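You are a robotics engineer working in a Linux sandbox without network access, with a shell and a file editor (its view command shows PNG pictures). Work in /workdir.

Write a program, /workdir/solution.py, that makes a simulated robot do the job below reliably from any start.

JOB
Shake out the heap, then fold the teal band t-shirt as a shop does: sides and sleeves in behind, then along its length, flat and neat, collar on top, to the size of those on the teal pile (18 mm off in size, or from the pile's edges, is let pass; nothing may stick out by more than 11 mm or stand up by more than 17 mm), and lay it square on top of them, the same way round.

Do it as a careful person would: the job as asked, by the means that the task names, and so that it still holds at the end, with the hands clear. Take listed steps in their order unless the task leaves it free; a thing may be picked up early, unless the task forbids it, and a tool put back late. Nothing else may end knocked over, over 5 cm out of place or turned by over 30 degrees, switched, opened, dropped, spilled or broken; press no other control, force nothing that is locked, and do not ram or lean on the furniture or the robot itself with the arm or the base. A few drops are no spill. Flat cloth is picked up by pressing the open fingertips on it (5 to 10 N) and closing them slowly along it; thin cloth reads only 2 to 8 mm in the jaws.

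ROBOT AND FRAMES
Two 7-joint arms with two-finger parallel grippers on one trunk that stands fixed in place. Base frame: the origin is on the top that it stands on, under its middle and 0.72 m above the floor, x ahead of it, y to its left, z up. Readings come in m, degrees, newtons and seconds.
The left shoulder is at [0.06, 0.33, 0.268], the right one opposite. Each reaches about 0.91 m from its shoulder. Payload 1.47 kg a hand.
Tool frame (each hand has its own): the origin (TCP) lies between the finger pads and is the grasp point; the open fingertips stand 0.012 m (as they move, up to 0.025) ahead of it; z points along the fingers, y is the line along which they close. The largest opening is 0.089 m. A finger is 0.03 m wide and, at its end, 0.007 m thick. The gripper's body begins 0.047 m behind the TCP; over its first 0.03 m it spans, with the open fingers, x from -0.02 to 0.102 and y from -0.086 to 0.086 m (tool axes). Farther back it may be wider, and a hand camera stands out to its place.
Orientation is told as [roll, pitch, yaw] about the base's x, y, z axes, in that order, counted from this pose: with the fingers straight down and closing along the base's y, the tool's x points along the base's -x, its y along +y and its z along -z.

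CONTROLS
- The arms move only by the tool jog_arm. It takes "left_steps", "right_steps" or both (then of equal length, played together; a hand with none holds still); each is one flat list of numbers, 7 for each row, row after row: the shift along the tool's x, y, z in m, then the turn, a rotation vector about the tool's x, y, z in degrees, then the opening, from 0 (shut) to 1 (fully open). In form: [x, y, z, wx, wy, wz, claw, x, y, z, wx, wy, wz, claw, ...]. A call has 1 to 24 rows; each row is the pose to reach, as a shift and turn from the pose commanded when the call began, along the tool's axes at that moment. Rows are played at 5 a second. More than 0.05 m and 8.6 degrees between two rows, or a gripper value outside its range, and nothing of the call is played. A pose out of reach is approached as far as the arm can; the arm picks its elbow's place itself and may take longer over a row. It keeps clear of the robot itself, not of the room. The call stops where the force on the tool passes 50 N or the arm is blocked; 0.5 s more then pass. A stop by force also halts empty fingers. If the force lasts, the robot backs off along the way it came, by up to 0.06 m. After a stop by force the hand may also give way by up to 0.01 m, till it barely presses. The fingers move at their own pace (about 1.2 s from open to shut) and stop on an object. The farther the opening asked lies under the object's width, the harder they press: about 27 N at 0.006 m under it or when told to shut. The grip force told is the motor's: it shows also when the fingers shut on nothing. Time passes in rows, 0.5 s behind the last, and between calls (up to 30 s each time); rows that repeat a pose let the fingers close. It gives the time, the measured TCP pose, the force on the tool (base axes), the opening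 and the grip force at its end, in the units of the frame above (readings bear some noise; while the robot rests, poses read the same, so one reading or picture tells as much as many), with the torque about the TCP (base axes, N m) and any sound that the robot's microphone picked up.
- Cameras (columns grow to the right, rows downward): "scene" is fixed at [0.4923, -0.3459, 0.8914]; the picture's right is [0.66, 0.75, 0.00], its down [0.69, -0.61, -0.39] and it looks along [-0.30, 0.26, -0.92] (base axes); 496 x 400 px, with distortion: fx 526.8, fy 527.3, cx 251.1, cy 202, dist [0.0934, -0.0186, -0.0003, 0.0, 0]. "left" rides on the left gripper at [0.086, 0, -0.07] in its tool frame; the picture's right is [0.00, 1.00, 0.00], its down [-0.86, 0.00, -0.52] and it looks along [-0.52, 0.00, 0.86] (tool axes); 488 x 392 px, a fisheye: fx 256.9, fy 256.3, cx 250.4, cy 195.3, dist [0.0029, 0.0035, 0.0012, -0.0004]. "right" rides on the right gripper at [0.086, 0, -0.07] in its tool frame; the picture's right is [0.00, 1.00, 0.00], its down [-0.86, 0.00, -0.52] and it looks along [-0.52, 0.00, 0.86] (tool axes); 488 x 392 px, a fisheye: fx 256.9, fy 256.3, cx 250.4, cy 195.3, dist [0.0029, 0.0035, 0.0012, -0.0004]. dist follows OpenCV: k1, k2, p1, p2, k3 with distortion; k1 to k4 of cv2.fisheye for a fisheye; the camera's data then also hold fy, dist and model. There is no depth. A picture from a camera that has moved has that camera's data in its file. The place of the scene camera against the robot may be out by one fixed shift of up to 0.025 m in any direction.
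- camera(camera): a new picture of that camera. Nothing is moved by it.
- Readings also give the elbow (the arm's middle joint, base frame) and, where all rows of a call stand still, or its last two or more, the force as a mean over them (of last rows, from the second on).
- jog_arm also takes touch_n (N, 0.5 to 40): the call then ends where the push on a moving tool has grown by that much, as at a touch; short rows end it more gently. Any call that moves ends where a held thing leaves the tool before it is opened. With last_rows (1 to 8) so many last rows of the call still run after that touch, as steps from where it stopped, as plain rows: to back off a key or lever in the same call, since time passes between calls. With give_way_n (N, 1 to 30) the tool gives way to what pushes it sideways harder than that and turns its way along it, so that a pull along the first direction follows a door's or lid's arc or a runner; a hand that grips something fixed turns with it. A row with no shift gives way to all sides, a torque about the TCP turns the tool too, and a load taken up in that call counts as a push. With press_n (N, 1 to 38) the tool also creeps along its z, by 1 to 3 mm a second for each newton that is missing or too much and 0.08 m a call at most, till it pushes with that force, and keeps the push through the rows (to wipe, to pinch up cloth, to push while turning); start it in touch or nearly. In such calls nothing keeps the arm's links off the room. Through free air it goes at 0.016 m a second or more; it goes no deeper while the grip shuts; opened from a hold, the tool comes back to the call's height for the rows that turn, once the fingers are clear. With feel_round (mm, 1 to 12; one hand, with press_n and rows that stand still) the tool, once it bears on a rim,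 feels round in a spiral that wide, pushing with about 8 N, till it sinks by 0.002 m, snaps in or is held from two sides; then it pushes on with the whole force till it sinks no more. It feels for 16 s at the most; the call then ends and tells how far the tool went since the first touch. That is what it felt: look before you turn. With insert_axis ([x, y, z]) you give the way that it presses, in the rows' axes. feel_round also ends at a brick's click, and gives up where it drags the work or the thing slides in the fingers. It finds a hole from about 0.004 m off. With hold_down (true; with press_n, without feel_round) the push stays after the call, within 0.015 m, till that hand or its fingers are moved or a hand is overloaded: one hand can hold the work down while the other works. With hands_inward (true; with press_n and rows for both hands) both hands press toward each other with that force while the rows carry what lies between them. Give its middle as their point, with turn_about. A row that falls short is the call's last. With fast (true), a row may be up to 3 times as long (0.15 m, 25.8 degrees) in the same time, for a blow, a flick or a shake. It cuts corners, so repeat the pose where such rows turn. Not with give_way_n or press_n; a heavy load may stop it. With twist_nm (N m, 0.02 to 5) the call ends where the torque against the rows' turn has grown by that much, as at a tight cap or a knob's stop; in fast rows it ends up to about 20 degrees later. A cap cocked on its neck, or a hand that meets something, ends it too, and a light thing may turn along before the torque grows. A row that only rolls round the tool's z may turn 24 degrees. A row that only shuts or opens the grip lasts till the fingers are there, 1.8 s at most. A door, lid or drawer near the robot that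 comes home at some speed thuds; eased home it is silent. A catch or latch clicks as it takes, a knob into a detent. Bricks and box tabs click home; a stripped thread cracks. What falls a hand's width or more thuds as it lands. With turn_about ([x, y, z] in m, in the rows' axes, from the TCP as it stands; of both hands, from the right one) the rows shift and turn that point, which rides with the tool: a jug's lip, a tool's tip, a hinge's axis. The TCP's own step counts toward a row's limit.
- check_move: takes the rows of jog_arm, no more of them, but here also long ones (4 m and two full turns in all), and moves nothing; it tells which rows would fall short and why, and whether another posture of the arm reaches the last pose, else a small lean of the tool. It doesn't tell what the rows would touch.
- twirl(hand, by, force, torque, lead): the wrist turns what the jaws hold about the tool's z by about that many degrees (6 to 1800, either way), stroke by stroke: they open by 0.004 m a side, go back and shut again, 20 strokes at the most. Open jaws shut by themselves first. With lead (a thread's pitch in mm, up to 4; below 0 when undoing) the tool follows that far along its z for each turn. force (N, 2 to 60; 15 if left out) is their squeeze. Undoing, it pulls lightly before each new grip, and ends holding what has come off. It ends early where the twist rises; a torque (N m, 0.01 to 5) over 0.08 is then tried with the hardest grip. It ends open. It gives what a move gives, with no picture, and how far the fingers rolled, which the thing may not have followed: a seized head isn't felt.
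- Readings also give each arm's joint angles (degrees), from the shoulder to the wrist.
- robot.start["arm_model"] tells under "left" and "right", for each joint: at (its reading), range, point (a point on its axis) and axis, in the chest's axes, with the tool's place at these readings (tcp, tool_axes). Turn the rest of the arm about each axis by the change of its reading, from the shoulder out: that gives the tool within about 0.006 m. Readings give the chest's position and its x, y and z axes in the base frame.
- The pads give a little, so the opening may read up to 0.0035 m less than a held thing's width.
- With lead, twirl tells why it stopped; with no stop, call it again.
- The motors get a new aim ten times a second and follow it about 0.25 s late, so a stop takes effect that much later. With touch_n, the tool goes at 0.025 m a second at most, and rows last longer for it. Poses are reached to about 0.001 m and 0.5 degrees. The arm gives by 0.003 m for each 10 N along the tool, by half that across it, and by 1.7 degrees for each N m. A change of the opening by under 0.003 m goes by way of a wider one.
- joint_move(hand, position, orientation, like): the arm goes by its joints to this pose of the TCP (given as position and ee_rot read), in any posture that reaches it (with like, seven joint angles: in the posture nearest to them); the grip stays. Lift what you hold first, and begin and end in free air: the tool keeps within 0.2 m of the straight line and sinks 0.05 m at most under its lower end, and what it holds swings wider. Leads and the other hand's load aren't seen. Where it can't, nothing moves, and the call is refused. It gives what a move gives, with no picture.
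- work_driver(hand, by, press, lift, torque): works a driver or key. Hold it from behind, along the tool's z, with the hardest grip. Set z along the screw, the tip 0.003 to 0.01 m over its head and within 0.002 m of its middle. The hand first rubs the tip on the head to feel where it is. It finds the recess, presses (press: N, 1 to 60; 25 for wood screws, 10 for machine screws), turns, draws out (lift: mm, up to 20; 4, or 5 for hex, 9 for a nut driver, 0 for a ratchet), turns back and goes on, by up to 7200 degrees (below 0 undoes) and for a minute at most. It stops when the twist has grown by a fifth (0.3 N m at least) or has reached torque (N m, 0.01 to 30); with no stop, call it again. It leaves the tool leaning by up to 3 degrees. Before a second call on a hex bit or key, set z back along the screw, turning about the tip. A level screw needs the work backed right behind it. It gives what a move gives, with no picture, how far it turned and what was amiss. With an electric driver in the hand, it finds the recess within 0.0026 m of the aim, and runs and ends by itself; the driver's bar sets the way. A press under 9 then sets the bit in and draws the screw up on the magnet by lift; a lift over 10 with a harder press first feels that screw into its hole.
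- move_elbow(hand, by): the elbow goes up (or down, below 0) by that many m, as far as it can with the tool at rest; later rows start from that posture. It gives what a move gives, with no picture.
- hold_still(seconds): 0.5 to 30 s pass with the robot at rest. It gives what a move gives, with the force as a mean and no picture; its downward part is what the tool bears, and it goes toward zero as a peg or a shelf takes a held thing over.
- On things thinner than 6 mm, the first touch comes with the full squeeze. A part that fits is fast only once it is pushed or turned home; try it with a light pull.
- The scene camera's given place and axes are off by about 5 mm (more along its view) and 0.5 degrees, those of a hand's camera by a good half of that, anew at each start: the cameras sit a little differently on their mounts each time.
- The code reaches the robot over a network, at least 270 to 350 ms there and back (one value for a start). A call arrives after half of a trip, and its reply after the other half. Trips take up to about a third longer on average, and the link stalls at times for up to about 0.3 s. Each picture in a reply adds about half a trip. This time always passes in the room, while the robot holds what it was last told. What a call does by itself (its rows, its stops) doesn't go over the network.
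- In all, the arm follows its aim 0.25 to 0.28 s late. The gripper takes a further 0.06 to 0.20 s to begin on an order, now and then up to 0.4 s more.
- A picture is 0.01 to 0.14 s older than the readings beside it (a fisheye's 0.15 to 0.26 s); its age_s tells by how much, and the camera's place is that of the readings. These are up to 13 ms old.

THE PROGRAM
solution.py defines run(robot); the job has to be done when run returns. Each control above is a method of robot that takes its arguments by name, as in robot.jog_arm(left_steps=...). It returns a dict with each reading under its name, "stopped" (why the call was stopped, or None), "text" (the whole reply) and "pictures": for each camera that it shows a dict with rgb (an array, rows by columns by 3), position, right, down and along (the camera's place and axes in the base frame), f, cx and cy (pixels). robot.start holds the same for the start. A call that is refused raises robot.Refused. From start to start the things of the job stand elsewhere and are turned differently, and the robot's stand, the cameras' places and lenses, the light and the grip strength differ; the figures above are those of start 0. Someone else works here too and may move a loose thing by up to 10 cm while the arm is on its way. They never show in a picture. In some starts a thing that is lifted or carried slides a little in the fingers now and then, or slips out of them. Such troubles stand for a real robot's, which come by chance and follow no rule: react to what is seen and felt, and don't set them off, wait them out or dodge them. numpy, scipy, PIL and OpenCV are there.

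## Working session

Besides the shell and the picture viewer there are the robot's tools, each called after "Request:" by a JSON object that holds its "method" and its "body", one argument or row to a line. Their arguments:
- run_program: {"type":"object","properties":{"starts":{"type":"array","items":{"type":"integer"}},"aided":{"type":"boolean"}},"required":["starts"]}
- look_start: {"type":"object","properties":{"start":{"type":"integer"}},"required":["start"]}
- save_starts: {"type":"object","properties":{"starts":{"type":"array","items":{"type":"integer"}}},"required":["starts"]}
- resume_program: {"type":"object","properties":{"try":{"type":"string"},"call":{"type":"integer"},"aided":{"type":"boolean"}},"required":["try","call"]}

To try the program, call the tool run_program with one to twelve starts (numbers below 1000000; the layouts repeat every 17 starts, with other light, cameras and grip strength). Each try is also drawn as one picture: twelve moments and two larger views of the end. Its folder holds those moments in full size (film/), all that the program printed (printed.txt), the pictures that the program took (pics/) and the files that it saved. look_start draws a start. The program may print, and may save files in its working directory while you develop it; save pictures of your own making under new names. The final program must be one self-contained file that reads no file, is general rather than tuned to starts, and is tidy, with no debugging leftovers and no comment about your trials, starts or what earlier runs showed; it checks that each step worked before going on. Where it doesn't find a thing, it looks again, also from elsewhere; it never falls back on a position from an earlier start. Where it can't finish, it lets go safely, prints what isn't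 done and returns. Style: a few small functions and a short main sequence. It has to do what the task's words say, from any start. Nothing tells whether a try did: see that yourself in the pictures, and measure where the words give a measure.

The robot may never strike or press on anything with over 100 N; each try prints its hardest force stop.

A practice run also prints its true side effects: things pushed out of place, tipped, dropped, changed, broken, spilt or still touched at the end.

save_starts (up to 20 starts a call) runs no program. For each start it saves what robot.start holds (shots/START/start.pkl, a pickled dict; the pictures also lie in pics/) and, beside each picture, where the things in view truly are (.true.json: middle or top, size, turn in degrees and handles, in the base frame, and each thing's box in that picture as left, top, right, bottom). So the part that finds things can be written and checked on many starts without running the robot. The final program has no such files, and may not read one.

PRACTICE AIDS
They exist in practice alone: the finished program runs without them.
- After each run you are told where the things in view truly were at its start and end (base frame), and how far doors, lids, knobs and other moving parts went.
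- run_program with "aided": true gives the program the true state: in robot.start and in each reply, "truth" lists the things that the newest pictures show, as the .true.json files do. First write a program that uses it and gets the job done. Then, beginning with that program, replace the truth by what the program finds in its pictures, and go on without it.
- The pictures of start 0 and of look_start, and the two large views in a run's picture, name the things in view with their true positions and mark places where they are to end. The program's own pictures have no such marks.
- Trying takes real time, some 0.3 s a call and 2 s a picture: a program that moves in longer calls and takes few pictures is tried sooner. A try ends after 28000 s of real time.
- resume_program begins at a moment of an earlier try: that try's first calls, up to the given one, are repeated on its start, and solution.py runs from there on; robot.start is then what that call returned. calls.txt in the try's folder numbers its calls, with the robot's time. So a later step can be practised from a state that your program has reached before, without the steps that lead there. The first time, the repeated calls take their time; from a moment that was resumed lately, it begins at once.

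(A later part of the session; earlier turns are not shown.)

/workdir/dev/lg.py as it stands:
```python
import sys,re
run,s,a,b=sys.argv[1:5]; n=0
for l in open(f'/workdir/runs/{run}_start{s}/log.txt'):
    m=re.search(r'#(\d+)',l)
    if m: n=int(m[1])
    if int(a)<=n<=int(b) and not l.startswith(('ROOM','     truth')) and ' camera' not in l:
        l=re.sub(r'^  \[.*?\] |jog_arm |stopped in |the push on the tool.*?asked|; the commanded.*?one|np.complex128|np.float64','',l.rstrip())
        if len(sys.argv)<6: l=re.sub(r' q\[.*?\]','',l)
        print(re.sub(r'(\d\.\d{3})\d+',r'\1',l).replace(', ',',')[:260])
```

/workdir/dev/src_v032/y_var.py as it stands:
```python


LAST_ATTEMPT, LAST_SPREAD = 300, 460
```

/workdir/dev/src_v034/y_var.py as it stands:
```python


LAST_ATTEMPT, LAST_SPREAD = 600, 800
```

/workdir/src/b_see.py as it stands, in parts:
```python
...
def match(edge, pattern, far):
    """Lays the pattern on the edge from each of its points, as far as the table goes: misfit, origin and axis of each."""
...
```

View /workdir/view/b.png

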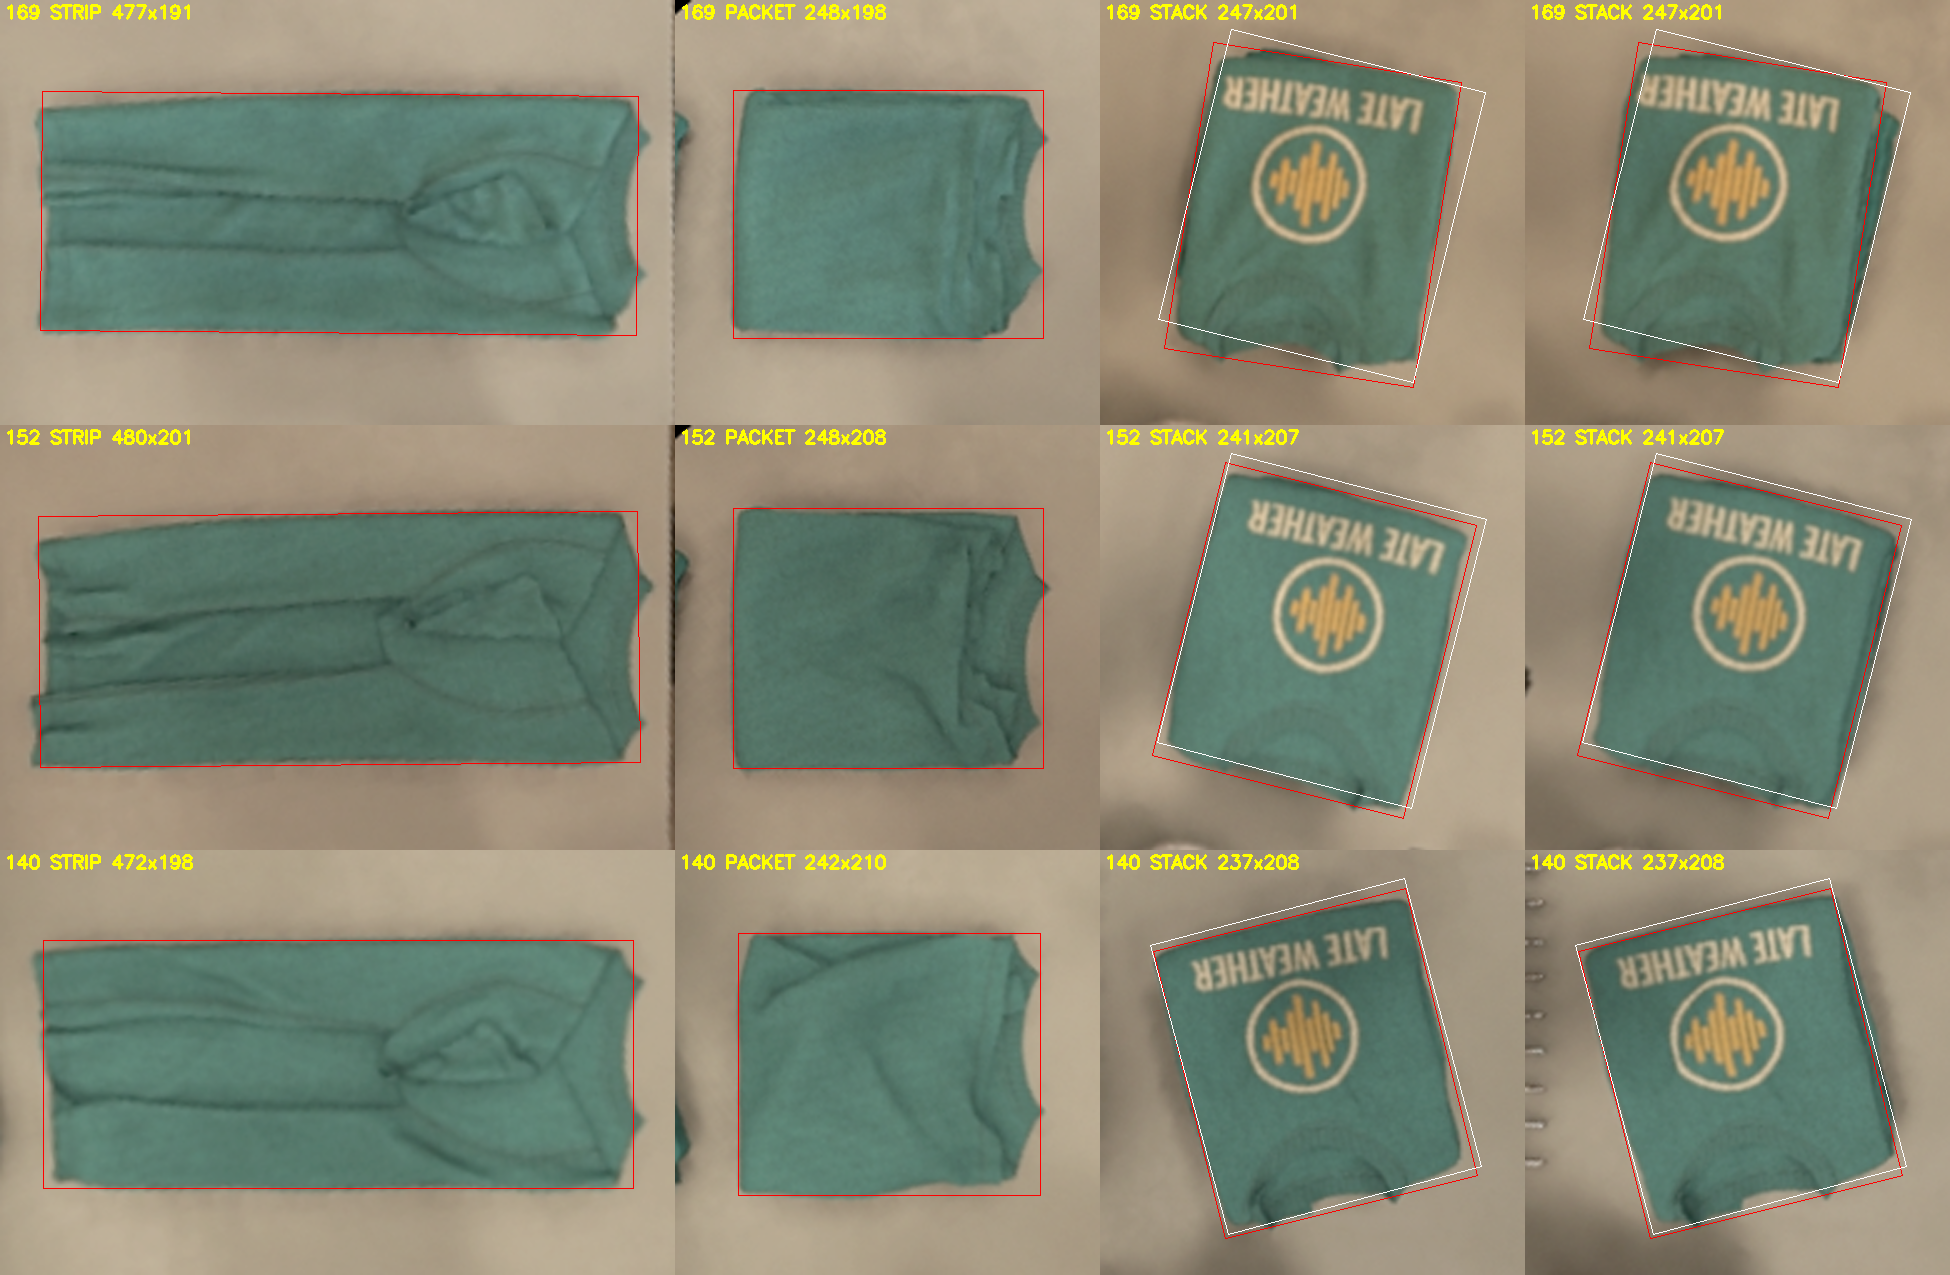

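View /workdir/view/a.png

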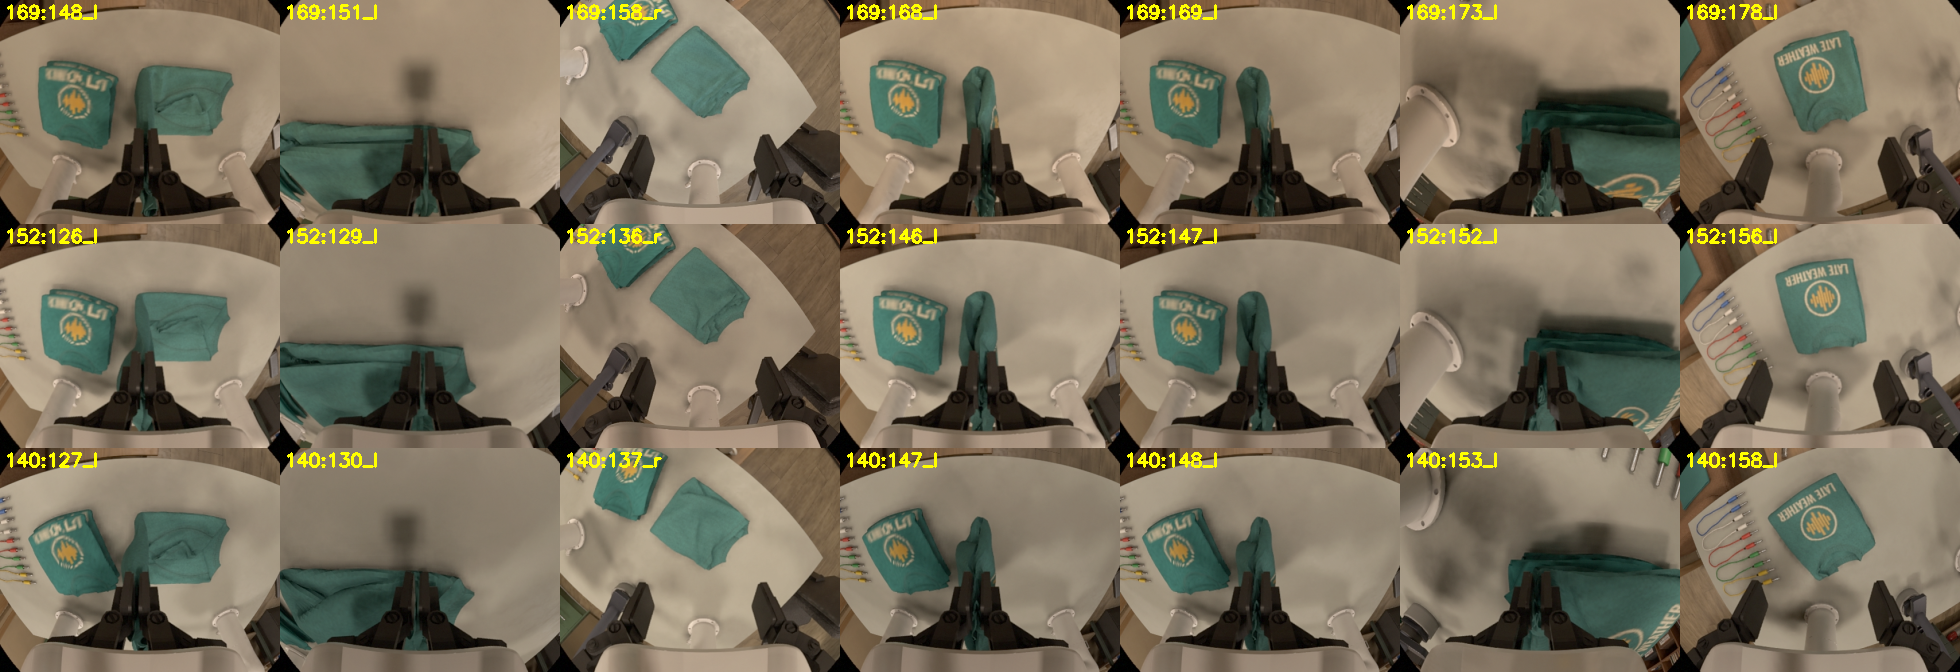

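```bash
cd /workdir; export OMP_NUM_THREADS=1 OPENBLAS_NUM_THREADS=1; cat > dev/lays.py <<'E'
import sys,re,glob,os,numpy as np
LAY = {0:(.367+.267j,93),1:(.412+.301j,95),2:(.372+.262j,76),4:(.358+.209j,105),5:(.417+.356j,111),6:(.423+.336j,74),7:(.455+.291j,80),8:(.441+.349j,82),9:(.54+.341j,106),10:(.544+.263j,107),11:(.317+.296j,74),12:(.345+.251j,99),13:(.541+.345j,107),14:(.557+.3j,97),15:(.536+.32j,111),16:(.319+.206j,75)}
for a in sys.argv[1:]:
  for d in sorted(glob.glob(f'/workdir/runs/{a}_start*')):
    if not os.path.exists(d+'/log.txt'): continue
    s=int(d.split('start')[1]); L=open(d+'/log.txt').read().split('\n')
    for i,l in enumerate(L):
        if l.startswith('  pile'): pile=eval(l[7:])
        if l.startswith('     truth'): truth=eval(l[10:])
        if l.startswith('PACKET'): pk=eval(re.match(r'PACKET (\{.*?\})',l)[1])
        if 'jog_arm 12' in l and ' R ' in l: lay=l
        if l.startswith('STACK'):
            b=eval(re.match(r'STACK (\{.*?\})',l)[1]); off=(b['centre']-pile['centre'])/pile['axis']
            c,yaw=LAY[s%17]; ax=np.exp(1j*np.radians(yaw-90)); C=(np.array([complex(*p[:2]) for p in truth['corners']])-c)/ax; T=(b['centre']-c)/ax
            F=re.findall(r'F\[.*?, .*?, (.*?)\] w(\S+)',lay)
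            print(a,s,'lay',s%17,'off %+.0f %+.0f'%(off.real*1e3,off.imag*1e3),'true %+.0f %+.0f'%(T.real*1e3,T.imag*1e3),'rot %+.1f'%np.angle(b['axis']/pile['axis'],deg=True),'size %.0f %.0f'%(b['length']*1e3,b['width']*1e3),'packet %.0f %.0f'%(pk['length']*1e3,pk['width']*1e3),F,L[i+1][:8],truth['top_z'],np.round(C*1e3).tolist())
E
python dev/lays.py 032 033 034 035; python dev/lg.py 035 169 135 140 q | cut -c1-220;  python dev/lg.py 034 113 133 138 q | cut -c1-220
```

```text
032 101 lay 16 off -6 +1 true -7 +4 rot -6.0 size 236 200 packet 248 201 [('3.0', '4.5'), ('2.8', '7.3')] SETBACK  0.07 [(94-106j), (117+84j), (-102+105j), (-132-82j)]
032 89 lay 4 off -1 -5 true +1 -8 rot +1.5 size 227 215 packet 252 209 [('7.8', '6.4'), ('-2.1', '5.1')] DONE 0.077 [(-104-129j), (111-90j), (109+97j), (-101+98j)]
033 58 lay 7 off -0 -3 true +6 -1 rot +0.0 size 235 211 packet 244 202 [('2.1', '5.1'), ('2.3', '6.3')] DONE 0.074 [(114-103j), (115+101j), (-118+95j), (-115-90j)]
034 102 lay 0 off +1 +8 true +6 +12 rot +5.0 size 242 203 packet 245 197 [('1.1', '6.3'), ('0.9', '3.9')] SETBACK  0.093 [(-110-97j), (134-64j), (97+115j), (-119+92j)]
034 104 lay 2 off -4 +7 true -5 +6 rot +0.5 size 236 201 packet 246 194 [('2.1', '6.4'), ('1.3', '4.5')] DONE 0.083 [(109-90j), (104+106j), (-115+95j), (-122-82j)]
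034 106 lay 4 off +1 +8 true +2 +12 rot +3.5 size 238 210 packet 246 208 [('2.9', '5.0'), ('-0.1', '3.8')] SETBACK  0.092 [(-101-104j), (129-67j), (101+111j), (-91+109j)]
034 107 lay 5 off +2 +0 true +4 +3 rot +2.0 size 237 213 packet 248 216 [('3.1', '6.8'), ('2.7', '5.2')] DONE 0.07 [(-93-114j), (120-95j), (111+115j), (-116+85j)]
034 108 lay 6 off -5 -5 true +0 -5 rot +0.5 size 236 214 packet 252 215 [('2.2', '7.2'), ('2.7', '6.2')] DONE 0.073 [(112-102j), (114+99j), (-112+96j), (-113-103j)]
034 110 lay 8 off +3 -4 true -1 -10 rot -4.0 size 236 201 packet 245 208 [('1.1', '4.7'), ('1.9', '4.6')] DONE 0.069 [(84-134j), (131+64j), (-99+112j), (-141-77j)]
034 111 lay 9 off -3 -4 true +5 -1 rot -7.0 size 240 212 packet 250 206 [('1.6', '3.7'), ('2.6', '3.6')] SETBACK  0.077 [(-115-96j), (99-121j), (115+87j), (-104+87j)]
034 111 lay 9 off -8 -0 true +0 +2 rot +0.0 size 237 206 packet 246 208 [('1.1', '3.7'), ('3.5', '3.7')] DONE 0.072 [(-116-101j), (105-101j), (106+99j), (-111+98j)]
034 113 lay 11 off +3 +3 true +6 +5 rot -2.0 size 234 206 packet 248 202 [('1.2', '5.2'), ('1.3', '4.3')] DONE 0.072 [(106-104j), (113+102j), (-104+96j), (-114-97j)]
034 116 lay 14 off +4 -4 true +12 -2 rot -1.0 size 240 223 packet 254 220 [('1.0', '4.5'), ('3.4', '6.6')] DONE 0.071 [(-95-115j), (120-107j), (120+112j), (-103+93j)]
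034 118 lay 16 off -5 +5 true -7 +5 rot +5.5 size 237 204 packet 240 203 [('4.5', '4.7'), ('0.9', '5.3')] SETBACK  0.072 [(120-78j), (92+117j), (-129+84j), (-100-106j)]
035 140 lay 4 off -6 +2 true +3 +7 rot -1.0 size 237 208 packet 242 210 [('7.5', '6.9'), ('3.0', '6.9')] DONE 0.074 [(-111-93j), (107-104j), (113+106j), (-117+98j)]
035 152 lay 16 off -9 +4 true -8 +5 rot +0.5 size 241 207 packet 248 208 [('2.6', '6.2'), ('4.2', '8.6')] DONE 0.069 [(105-96j), (107+106j), (-114+99j), (-123-102j)]
035 169 lay 16 off -9 +5 true -6 +7 rot +5.0 size 247 201 packet 248 198 [('6.3', '7.1'), ('2.7', '6.5')] SETBACK  0.071 [(118-74j), (96+104j), (-125+88j), (-99-104j)]
t=348.8 #135 14   L [0.492,0.255,0.318] F[-0.1,-0.2,0.2] w6.9 q[26,-8,-16,111,-2,77,87] R [0.450,0.082,0.318] F[-0.7,0.0,-0.1] w6.0 q[12,24,46,78,-17,85,-21]
t=351.0 #136 3   L [0.493,0.254,0.243] F[-0.3,0.1,0.3] w6.9 q[26,-6,-15,121,-2,65,87] R [0.452,0.083,0.244] F[1.0,0.6,-0.4] w6.0 q[9,25,47,89,-19,74,-19]
t=354.3 #137 12   L [0.266,0.309,0.079] F[1.4,-0.7,6.3] w7.1 q[21,-36,-19,172,-14,50,92] R [0.221,0.140,0.081] F[1.9,-1.3,2.7] w6.5 q[27,24,47,120,-26,45,12]
t=358.0 #139 6   L [0.231,0.342,0.138] F[-0.1,0.2,-0.1] w35.2 q[18,-45,-18,166,-14,75,88] R [0.177,0.132,0.140] F[-0.4,-0.4,-0.3] w35.5 q[14,16,61,123,-6,50,0]
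t=361.6 #140 10   L [0.225,0.342,0.292] F[-0.3,0.6,-0.7] w35.2 q[18,-62,-12,149,-9,98,88] R [0.360,-0.198,0.294] F[0.9,-0.6,-0.4] w35.5 q[-13,-34,28,133,16,79,-16]
t=315.2 #133 15   L [0.495,0.339,0.320] F[0.5,0.4,-0.7] w5.2 q[11,-9,-12,111,-2,78,74] R [0.443,0.169,0.322] F[-0.4,0.9,-0.7] w4.3 q[32,41,43,50,-27,96,-11]
t=316.6 #134 3   L [0.494,0.339,0.246] F[0.4,-0.5,-0.6] w5.2 q[11,-7,-12,122,-2,66,74] R [0.444,0.170,0.247] F[0.3,-0.8,-0.9] w4.3 q[26,39,43,68,-26,82,-9]
t=319.8 #135 12   L [0.266,0.405,0.081] F[1.1,-0.5,1.2] w5.2 q[-2,-37,-23,173,-19,47,67] R [0.216,0.235,0.083] F[0.5,0.0,1.3] w4.3 q[39,40,43,97,-32,56,20]
t=322.9 #137 6   L [0.232,0.435,0.140] F[0.1,0.3,1.0] w35.2 q[-6,-43,-19,165,-19,70,64] R [0.171,0.227,0.141] F[0.0,-0.4,-1.1] w35.5 q[31,35,54,101,-22,57,16]
t=325.6 #138 10   L [0.228,0.435,0.296] F[0.9,0.2,-0.6] w35.2 q[-5,-61,-15,148,-13,92,61] R [0.359,-0.112,0.295] F[-0.3,0.5,0.2] w35.5 q[-10,-28,37,127,17,77,-17]
```

```bash
cd /workdir; wc -l src/*.py; cat src/y_var.py; cat dev/build.sh; cat src/a_arms.py
```

```text
  152 src/a_arms.py
  210 src/b_see.py
  464 src/c_act.py
   35 src/d_main.py
    3 src/y_var.py
   90 src/z_debug.py
  954 total


LAST_ATTEMPT, LAST_SPREAD = 150, 295
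cd /workdir/src; cat a_arms.py b_see.py c_act.py d_main.py y_var.py z_debug.py > ../solution.py
"""Shake out a heaped t-shirt, fold it as a shop does and lay it on the pile.

Points and directions on the table are complex numbers: x + iy in the base frame.
"""
from contextlib import suppress
from itertools import combinations, count, product
from types import SimpleNamespace

import cv2
import numpy as np
from scipy import ndimage
from scipy.spatial.transform import Rotation as Rot

HANDS = ("left", "right")
SIDE = {"left": 1, "right": -1}
SHOULDER = {hand: 0.06 + 0.33j * SIDE[hand] for hand in HANDS}
UP = np.array([0.0, 0.0, 1.0])
REACH = 0.81                      # from a shoulder to the farthest place where cloth can be pinched
TIP = 0.0245                      # the nearly shut fingertips, ahead of the TCP
WIDTH, LENGTH, PILE_TOP = 0.21, 0.239, 0.041
LEEWAY, STICK_OUT = 0.017, 0.011
STRIP = 0.199                     # between the side creases; the layers widen it again
FOLD = 0.111                      # from the shirt's middle to where a side is pinched for its crease
HOLD = 0.088                      # from the strip's middle to each hand that holds one of its ends
LIFT_PULL = 0.16                  # how far lifting the hem alone draws the strip along
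LAST_ATTEMPT, LAST_SPREAD = 800, 1100     # seconds after which these are not begun any more


class Setback(Exception):
    """A step did not work; the shirt has to be put down and looked at again."""


# ---------------------------------------------------------------- moving

def unit(z):
    return z / abs(z)


def xyz(p, z=0.0):
    return np.array([p.real, p.imag, z])


def upright(heading):
    """The tool with its fingers straight down and its camera toward heading."""
    return Rot.from_euler("xz", [np.pi, np.angle(heading)])


def pose(hand, p, z, heading=None, lean=0j, claw=None):
    """The fingertips at p and height z. They lean by lean (degrees), and to or from the shoulder as the reach asks."""
    out = unit(p - SHOULDER[hand])
    tilts = lean + np.array(sorted(range(-35, 66), key=abs)) * out
    turns = Rot.from_rotvec(xyz(-1j) * tilts.real[:, None] + xyz(1) * tilts.imag[:, None], degrees=True)
    wrist = xyz(p - SHOULDER[hand], z - 0.268) + turns.apply((0.247 + TIP) * UP - 0.076 * xyz(out))
    far = np.linalg.norm(wrist, axis=1)
    turn = turns[int(np.max([far - 0.633, 0.174 - far, 0.11 - wrist @ xyz(out), 0 * far], axis=0).argmin())]
    twist = 0 if heading is None else np.clip(np.angle(heading / out), -2.88, 2.88)
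    return xyz(p, z) + TIP * turn.apply(UP), turn * upright(out * np.exp(1j * twist)), claw


class Arms:
    """Keeps the commanded poses and turns goals in the base frame into rows."""

    def __init__(self, robot):
        self.robot, self.now = robot, dict(robot.start)
        self.pos, self.rot, self.claw = {}, {}, {}
        for hand in HANDS:
            self.sync(hand)
            self.claw[hand] = 0.0 if self.now[hand + "_grasp_force"] > 5 else 1.0

    def sync(self, hand):
        push = self.now[hand + "_wrist_force"][2]
        self.pos[hand] = np.array(self.now[hand + "_position"]) - UP * 0.0003 * push * (push > 2)
        self.rot[hand] = Rot.from_euler("xyz", self.now[hand + "_ee_rot"], degrees=True) * upright(-1)

    def tips(self, hand):
        return self.pos[hand] + self.rot[hand].apply(TIP * UP)

    def at(self, hand):
        return complex(*self.tips(hand)[:2])

    def heading(self, hand):
        return unit(complex(*self.rot[hand].apply([1, 0, 0])[:2]))

    def raised(self, hand, z=0.27):
        return pose(hand, self.at(hand), z, self.heading(hand)) if self.tips(hand)[2] < z else ()

    def holds(self, hand):
        return self.claw[hand] == 0 and self.now[hand + "_grip_width"] > 0.001

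    def call(self, control, **arguments):
        try:
            self.now.update(getattr(self.robot, control)(**arguments))
        except self.robot.Refused as why:
            raise Setback(str(why)) from None

    def play(self, rows, **options):
        """rows: for each hand, a (position, rotation, claw) for each row."""
        for first in range(0, len(next(iter(rows.values()))), 24):
            part = {hand: poses[first:first + 24] for hand, poses in rows.items()}
            steps = {}
            for hand, poses in part.items():
                back = self.rot[hand].inv()
                steps[hand + "_steps"] = [float(v) for p, r, claw in poses for v in
                                          (*back.apply(p - self.pos[hand]), *(back * r).as_rotvec(degrees=True), claw)]
            self.call("jog_arm", **steps, **options)
            stopped = self.now["stopped"]
            for hand, poses in part.items():
                self.pos[hand], self.rot[hand], self.claw[hand] = poses[-1]
                short = np.linalg.norm(self.pos[hand] - self.now[hand + "_position"])
                if stopped or "press_n" in options or short > 0.008:
                    self.sync(hand)
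                if short > 0.03 and not options:
                    stopped = stopped or f"the {hand} hand fell short"
            if stopped and "touch_n" in options and "as was asked" in stopped:
                return
            if stopped:
                raise Setback(stopped)

    def go(self, goals, step=0.045, **options):
        """goals: for each hand, a list of (position, rotation, claw); what is None or left out stays."""
        rows = {hand: [(self.pos[hand], self.rot[hand], self.claw[hand])] for hand in goals}
        for k in range(max(map(len, goals.values()))):
            legs = {}
            for hand, way in goals.items():
                old = rows[hand][-1]
                goal = (*(way[k] if k < len(way) else ()), None, None, None)
                p, r, claw = (o if g is None else g for g, o in zip(goal, old))
                legs[hand] = old, p - old[0], (old[1].inv() * r).as_rotvec(), claw
            n = max(int(np.ceil(max(np.linalg.norm(shift) / step, np.linalg.norm(spin) / 0.145, 1)))
                    for _, shift, spin, _ in legs.values())
            for hand, (old, shift, spin, claw) in legs.items():
                rows[hand] += [(old[0] + shift * t, old[1] * Rot.from_rotvec(spin * t), claw) for t in np.arange(1, n + 1) / n]
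        self.play({hand: poses[1:] for hand, poses in rows.items()}, **options)

    def swing(self, hand, goal):
        """Goes by the joints, into the posture with the elbow up."""
        out = complex(*goal[0][:2]) - SHOULDER[hand]
        azimuth, twist = (SIDE[hand] * np.angle([out, complex(*goal[1].apply([1, 0, 0])[:2]) / out], deg=True)).tolist()
        self.call("joint_move", hand=hand, position=goal[0].tolist(), like=[-azimuth, 0, 0, 90, 0, 70, twist],
                  orientation=(goal[1] * upright(-1).inv()).as_euler("xyz", degrees=True).tolist())
        self.sync(hand)

    def approach(self, goals):
        """As go, but one hand after the other goes to its first goal by the joints, so that the arms keep their posture."""
        for hand, way in goals.items():
            with suppress(Setback):
                self.swing(hand, way[0])
        self.go(goals)

    def picture(self, camera):
        return self.robot.camera(camera=camera)["pictures"][camera]
```

```bash
cd /workdir; cat src/d_main.py
```

```text
# ---------------------------------------------------------------- the job

def attempt(arms, room, afresh):
    if afresh:
        shake_out(arms, room)
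    axis = fold_sides(arms, room)
    lay_on_pile(fold_length(arms, room, axis), room)
    try:
        pat_flat(arms, room.pile)
        check_stack(arms, room.pile)
    except Setback:
        if arms.now["time"] < LAST_ATTEMPT:
            take_back(arms, room)
        raise


def run(robot):
    arms = Arms(robot)
    try:
        room = survey(arms)
    except Setback as why:
        print(f"Not done, the shirt was not touched: {why}.")
        return
    for number in count():
        try:
            attempt(arms, room, afresh=number % 2 == 0)
            return
        except Setback as why:
            late = arms.now["time"] > LAST_ATTEMPT
            put_down(arms, room)
            if late:
                print(f"Not done, the shirt is not neatly on the pile: {why}.")
                return
```

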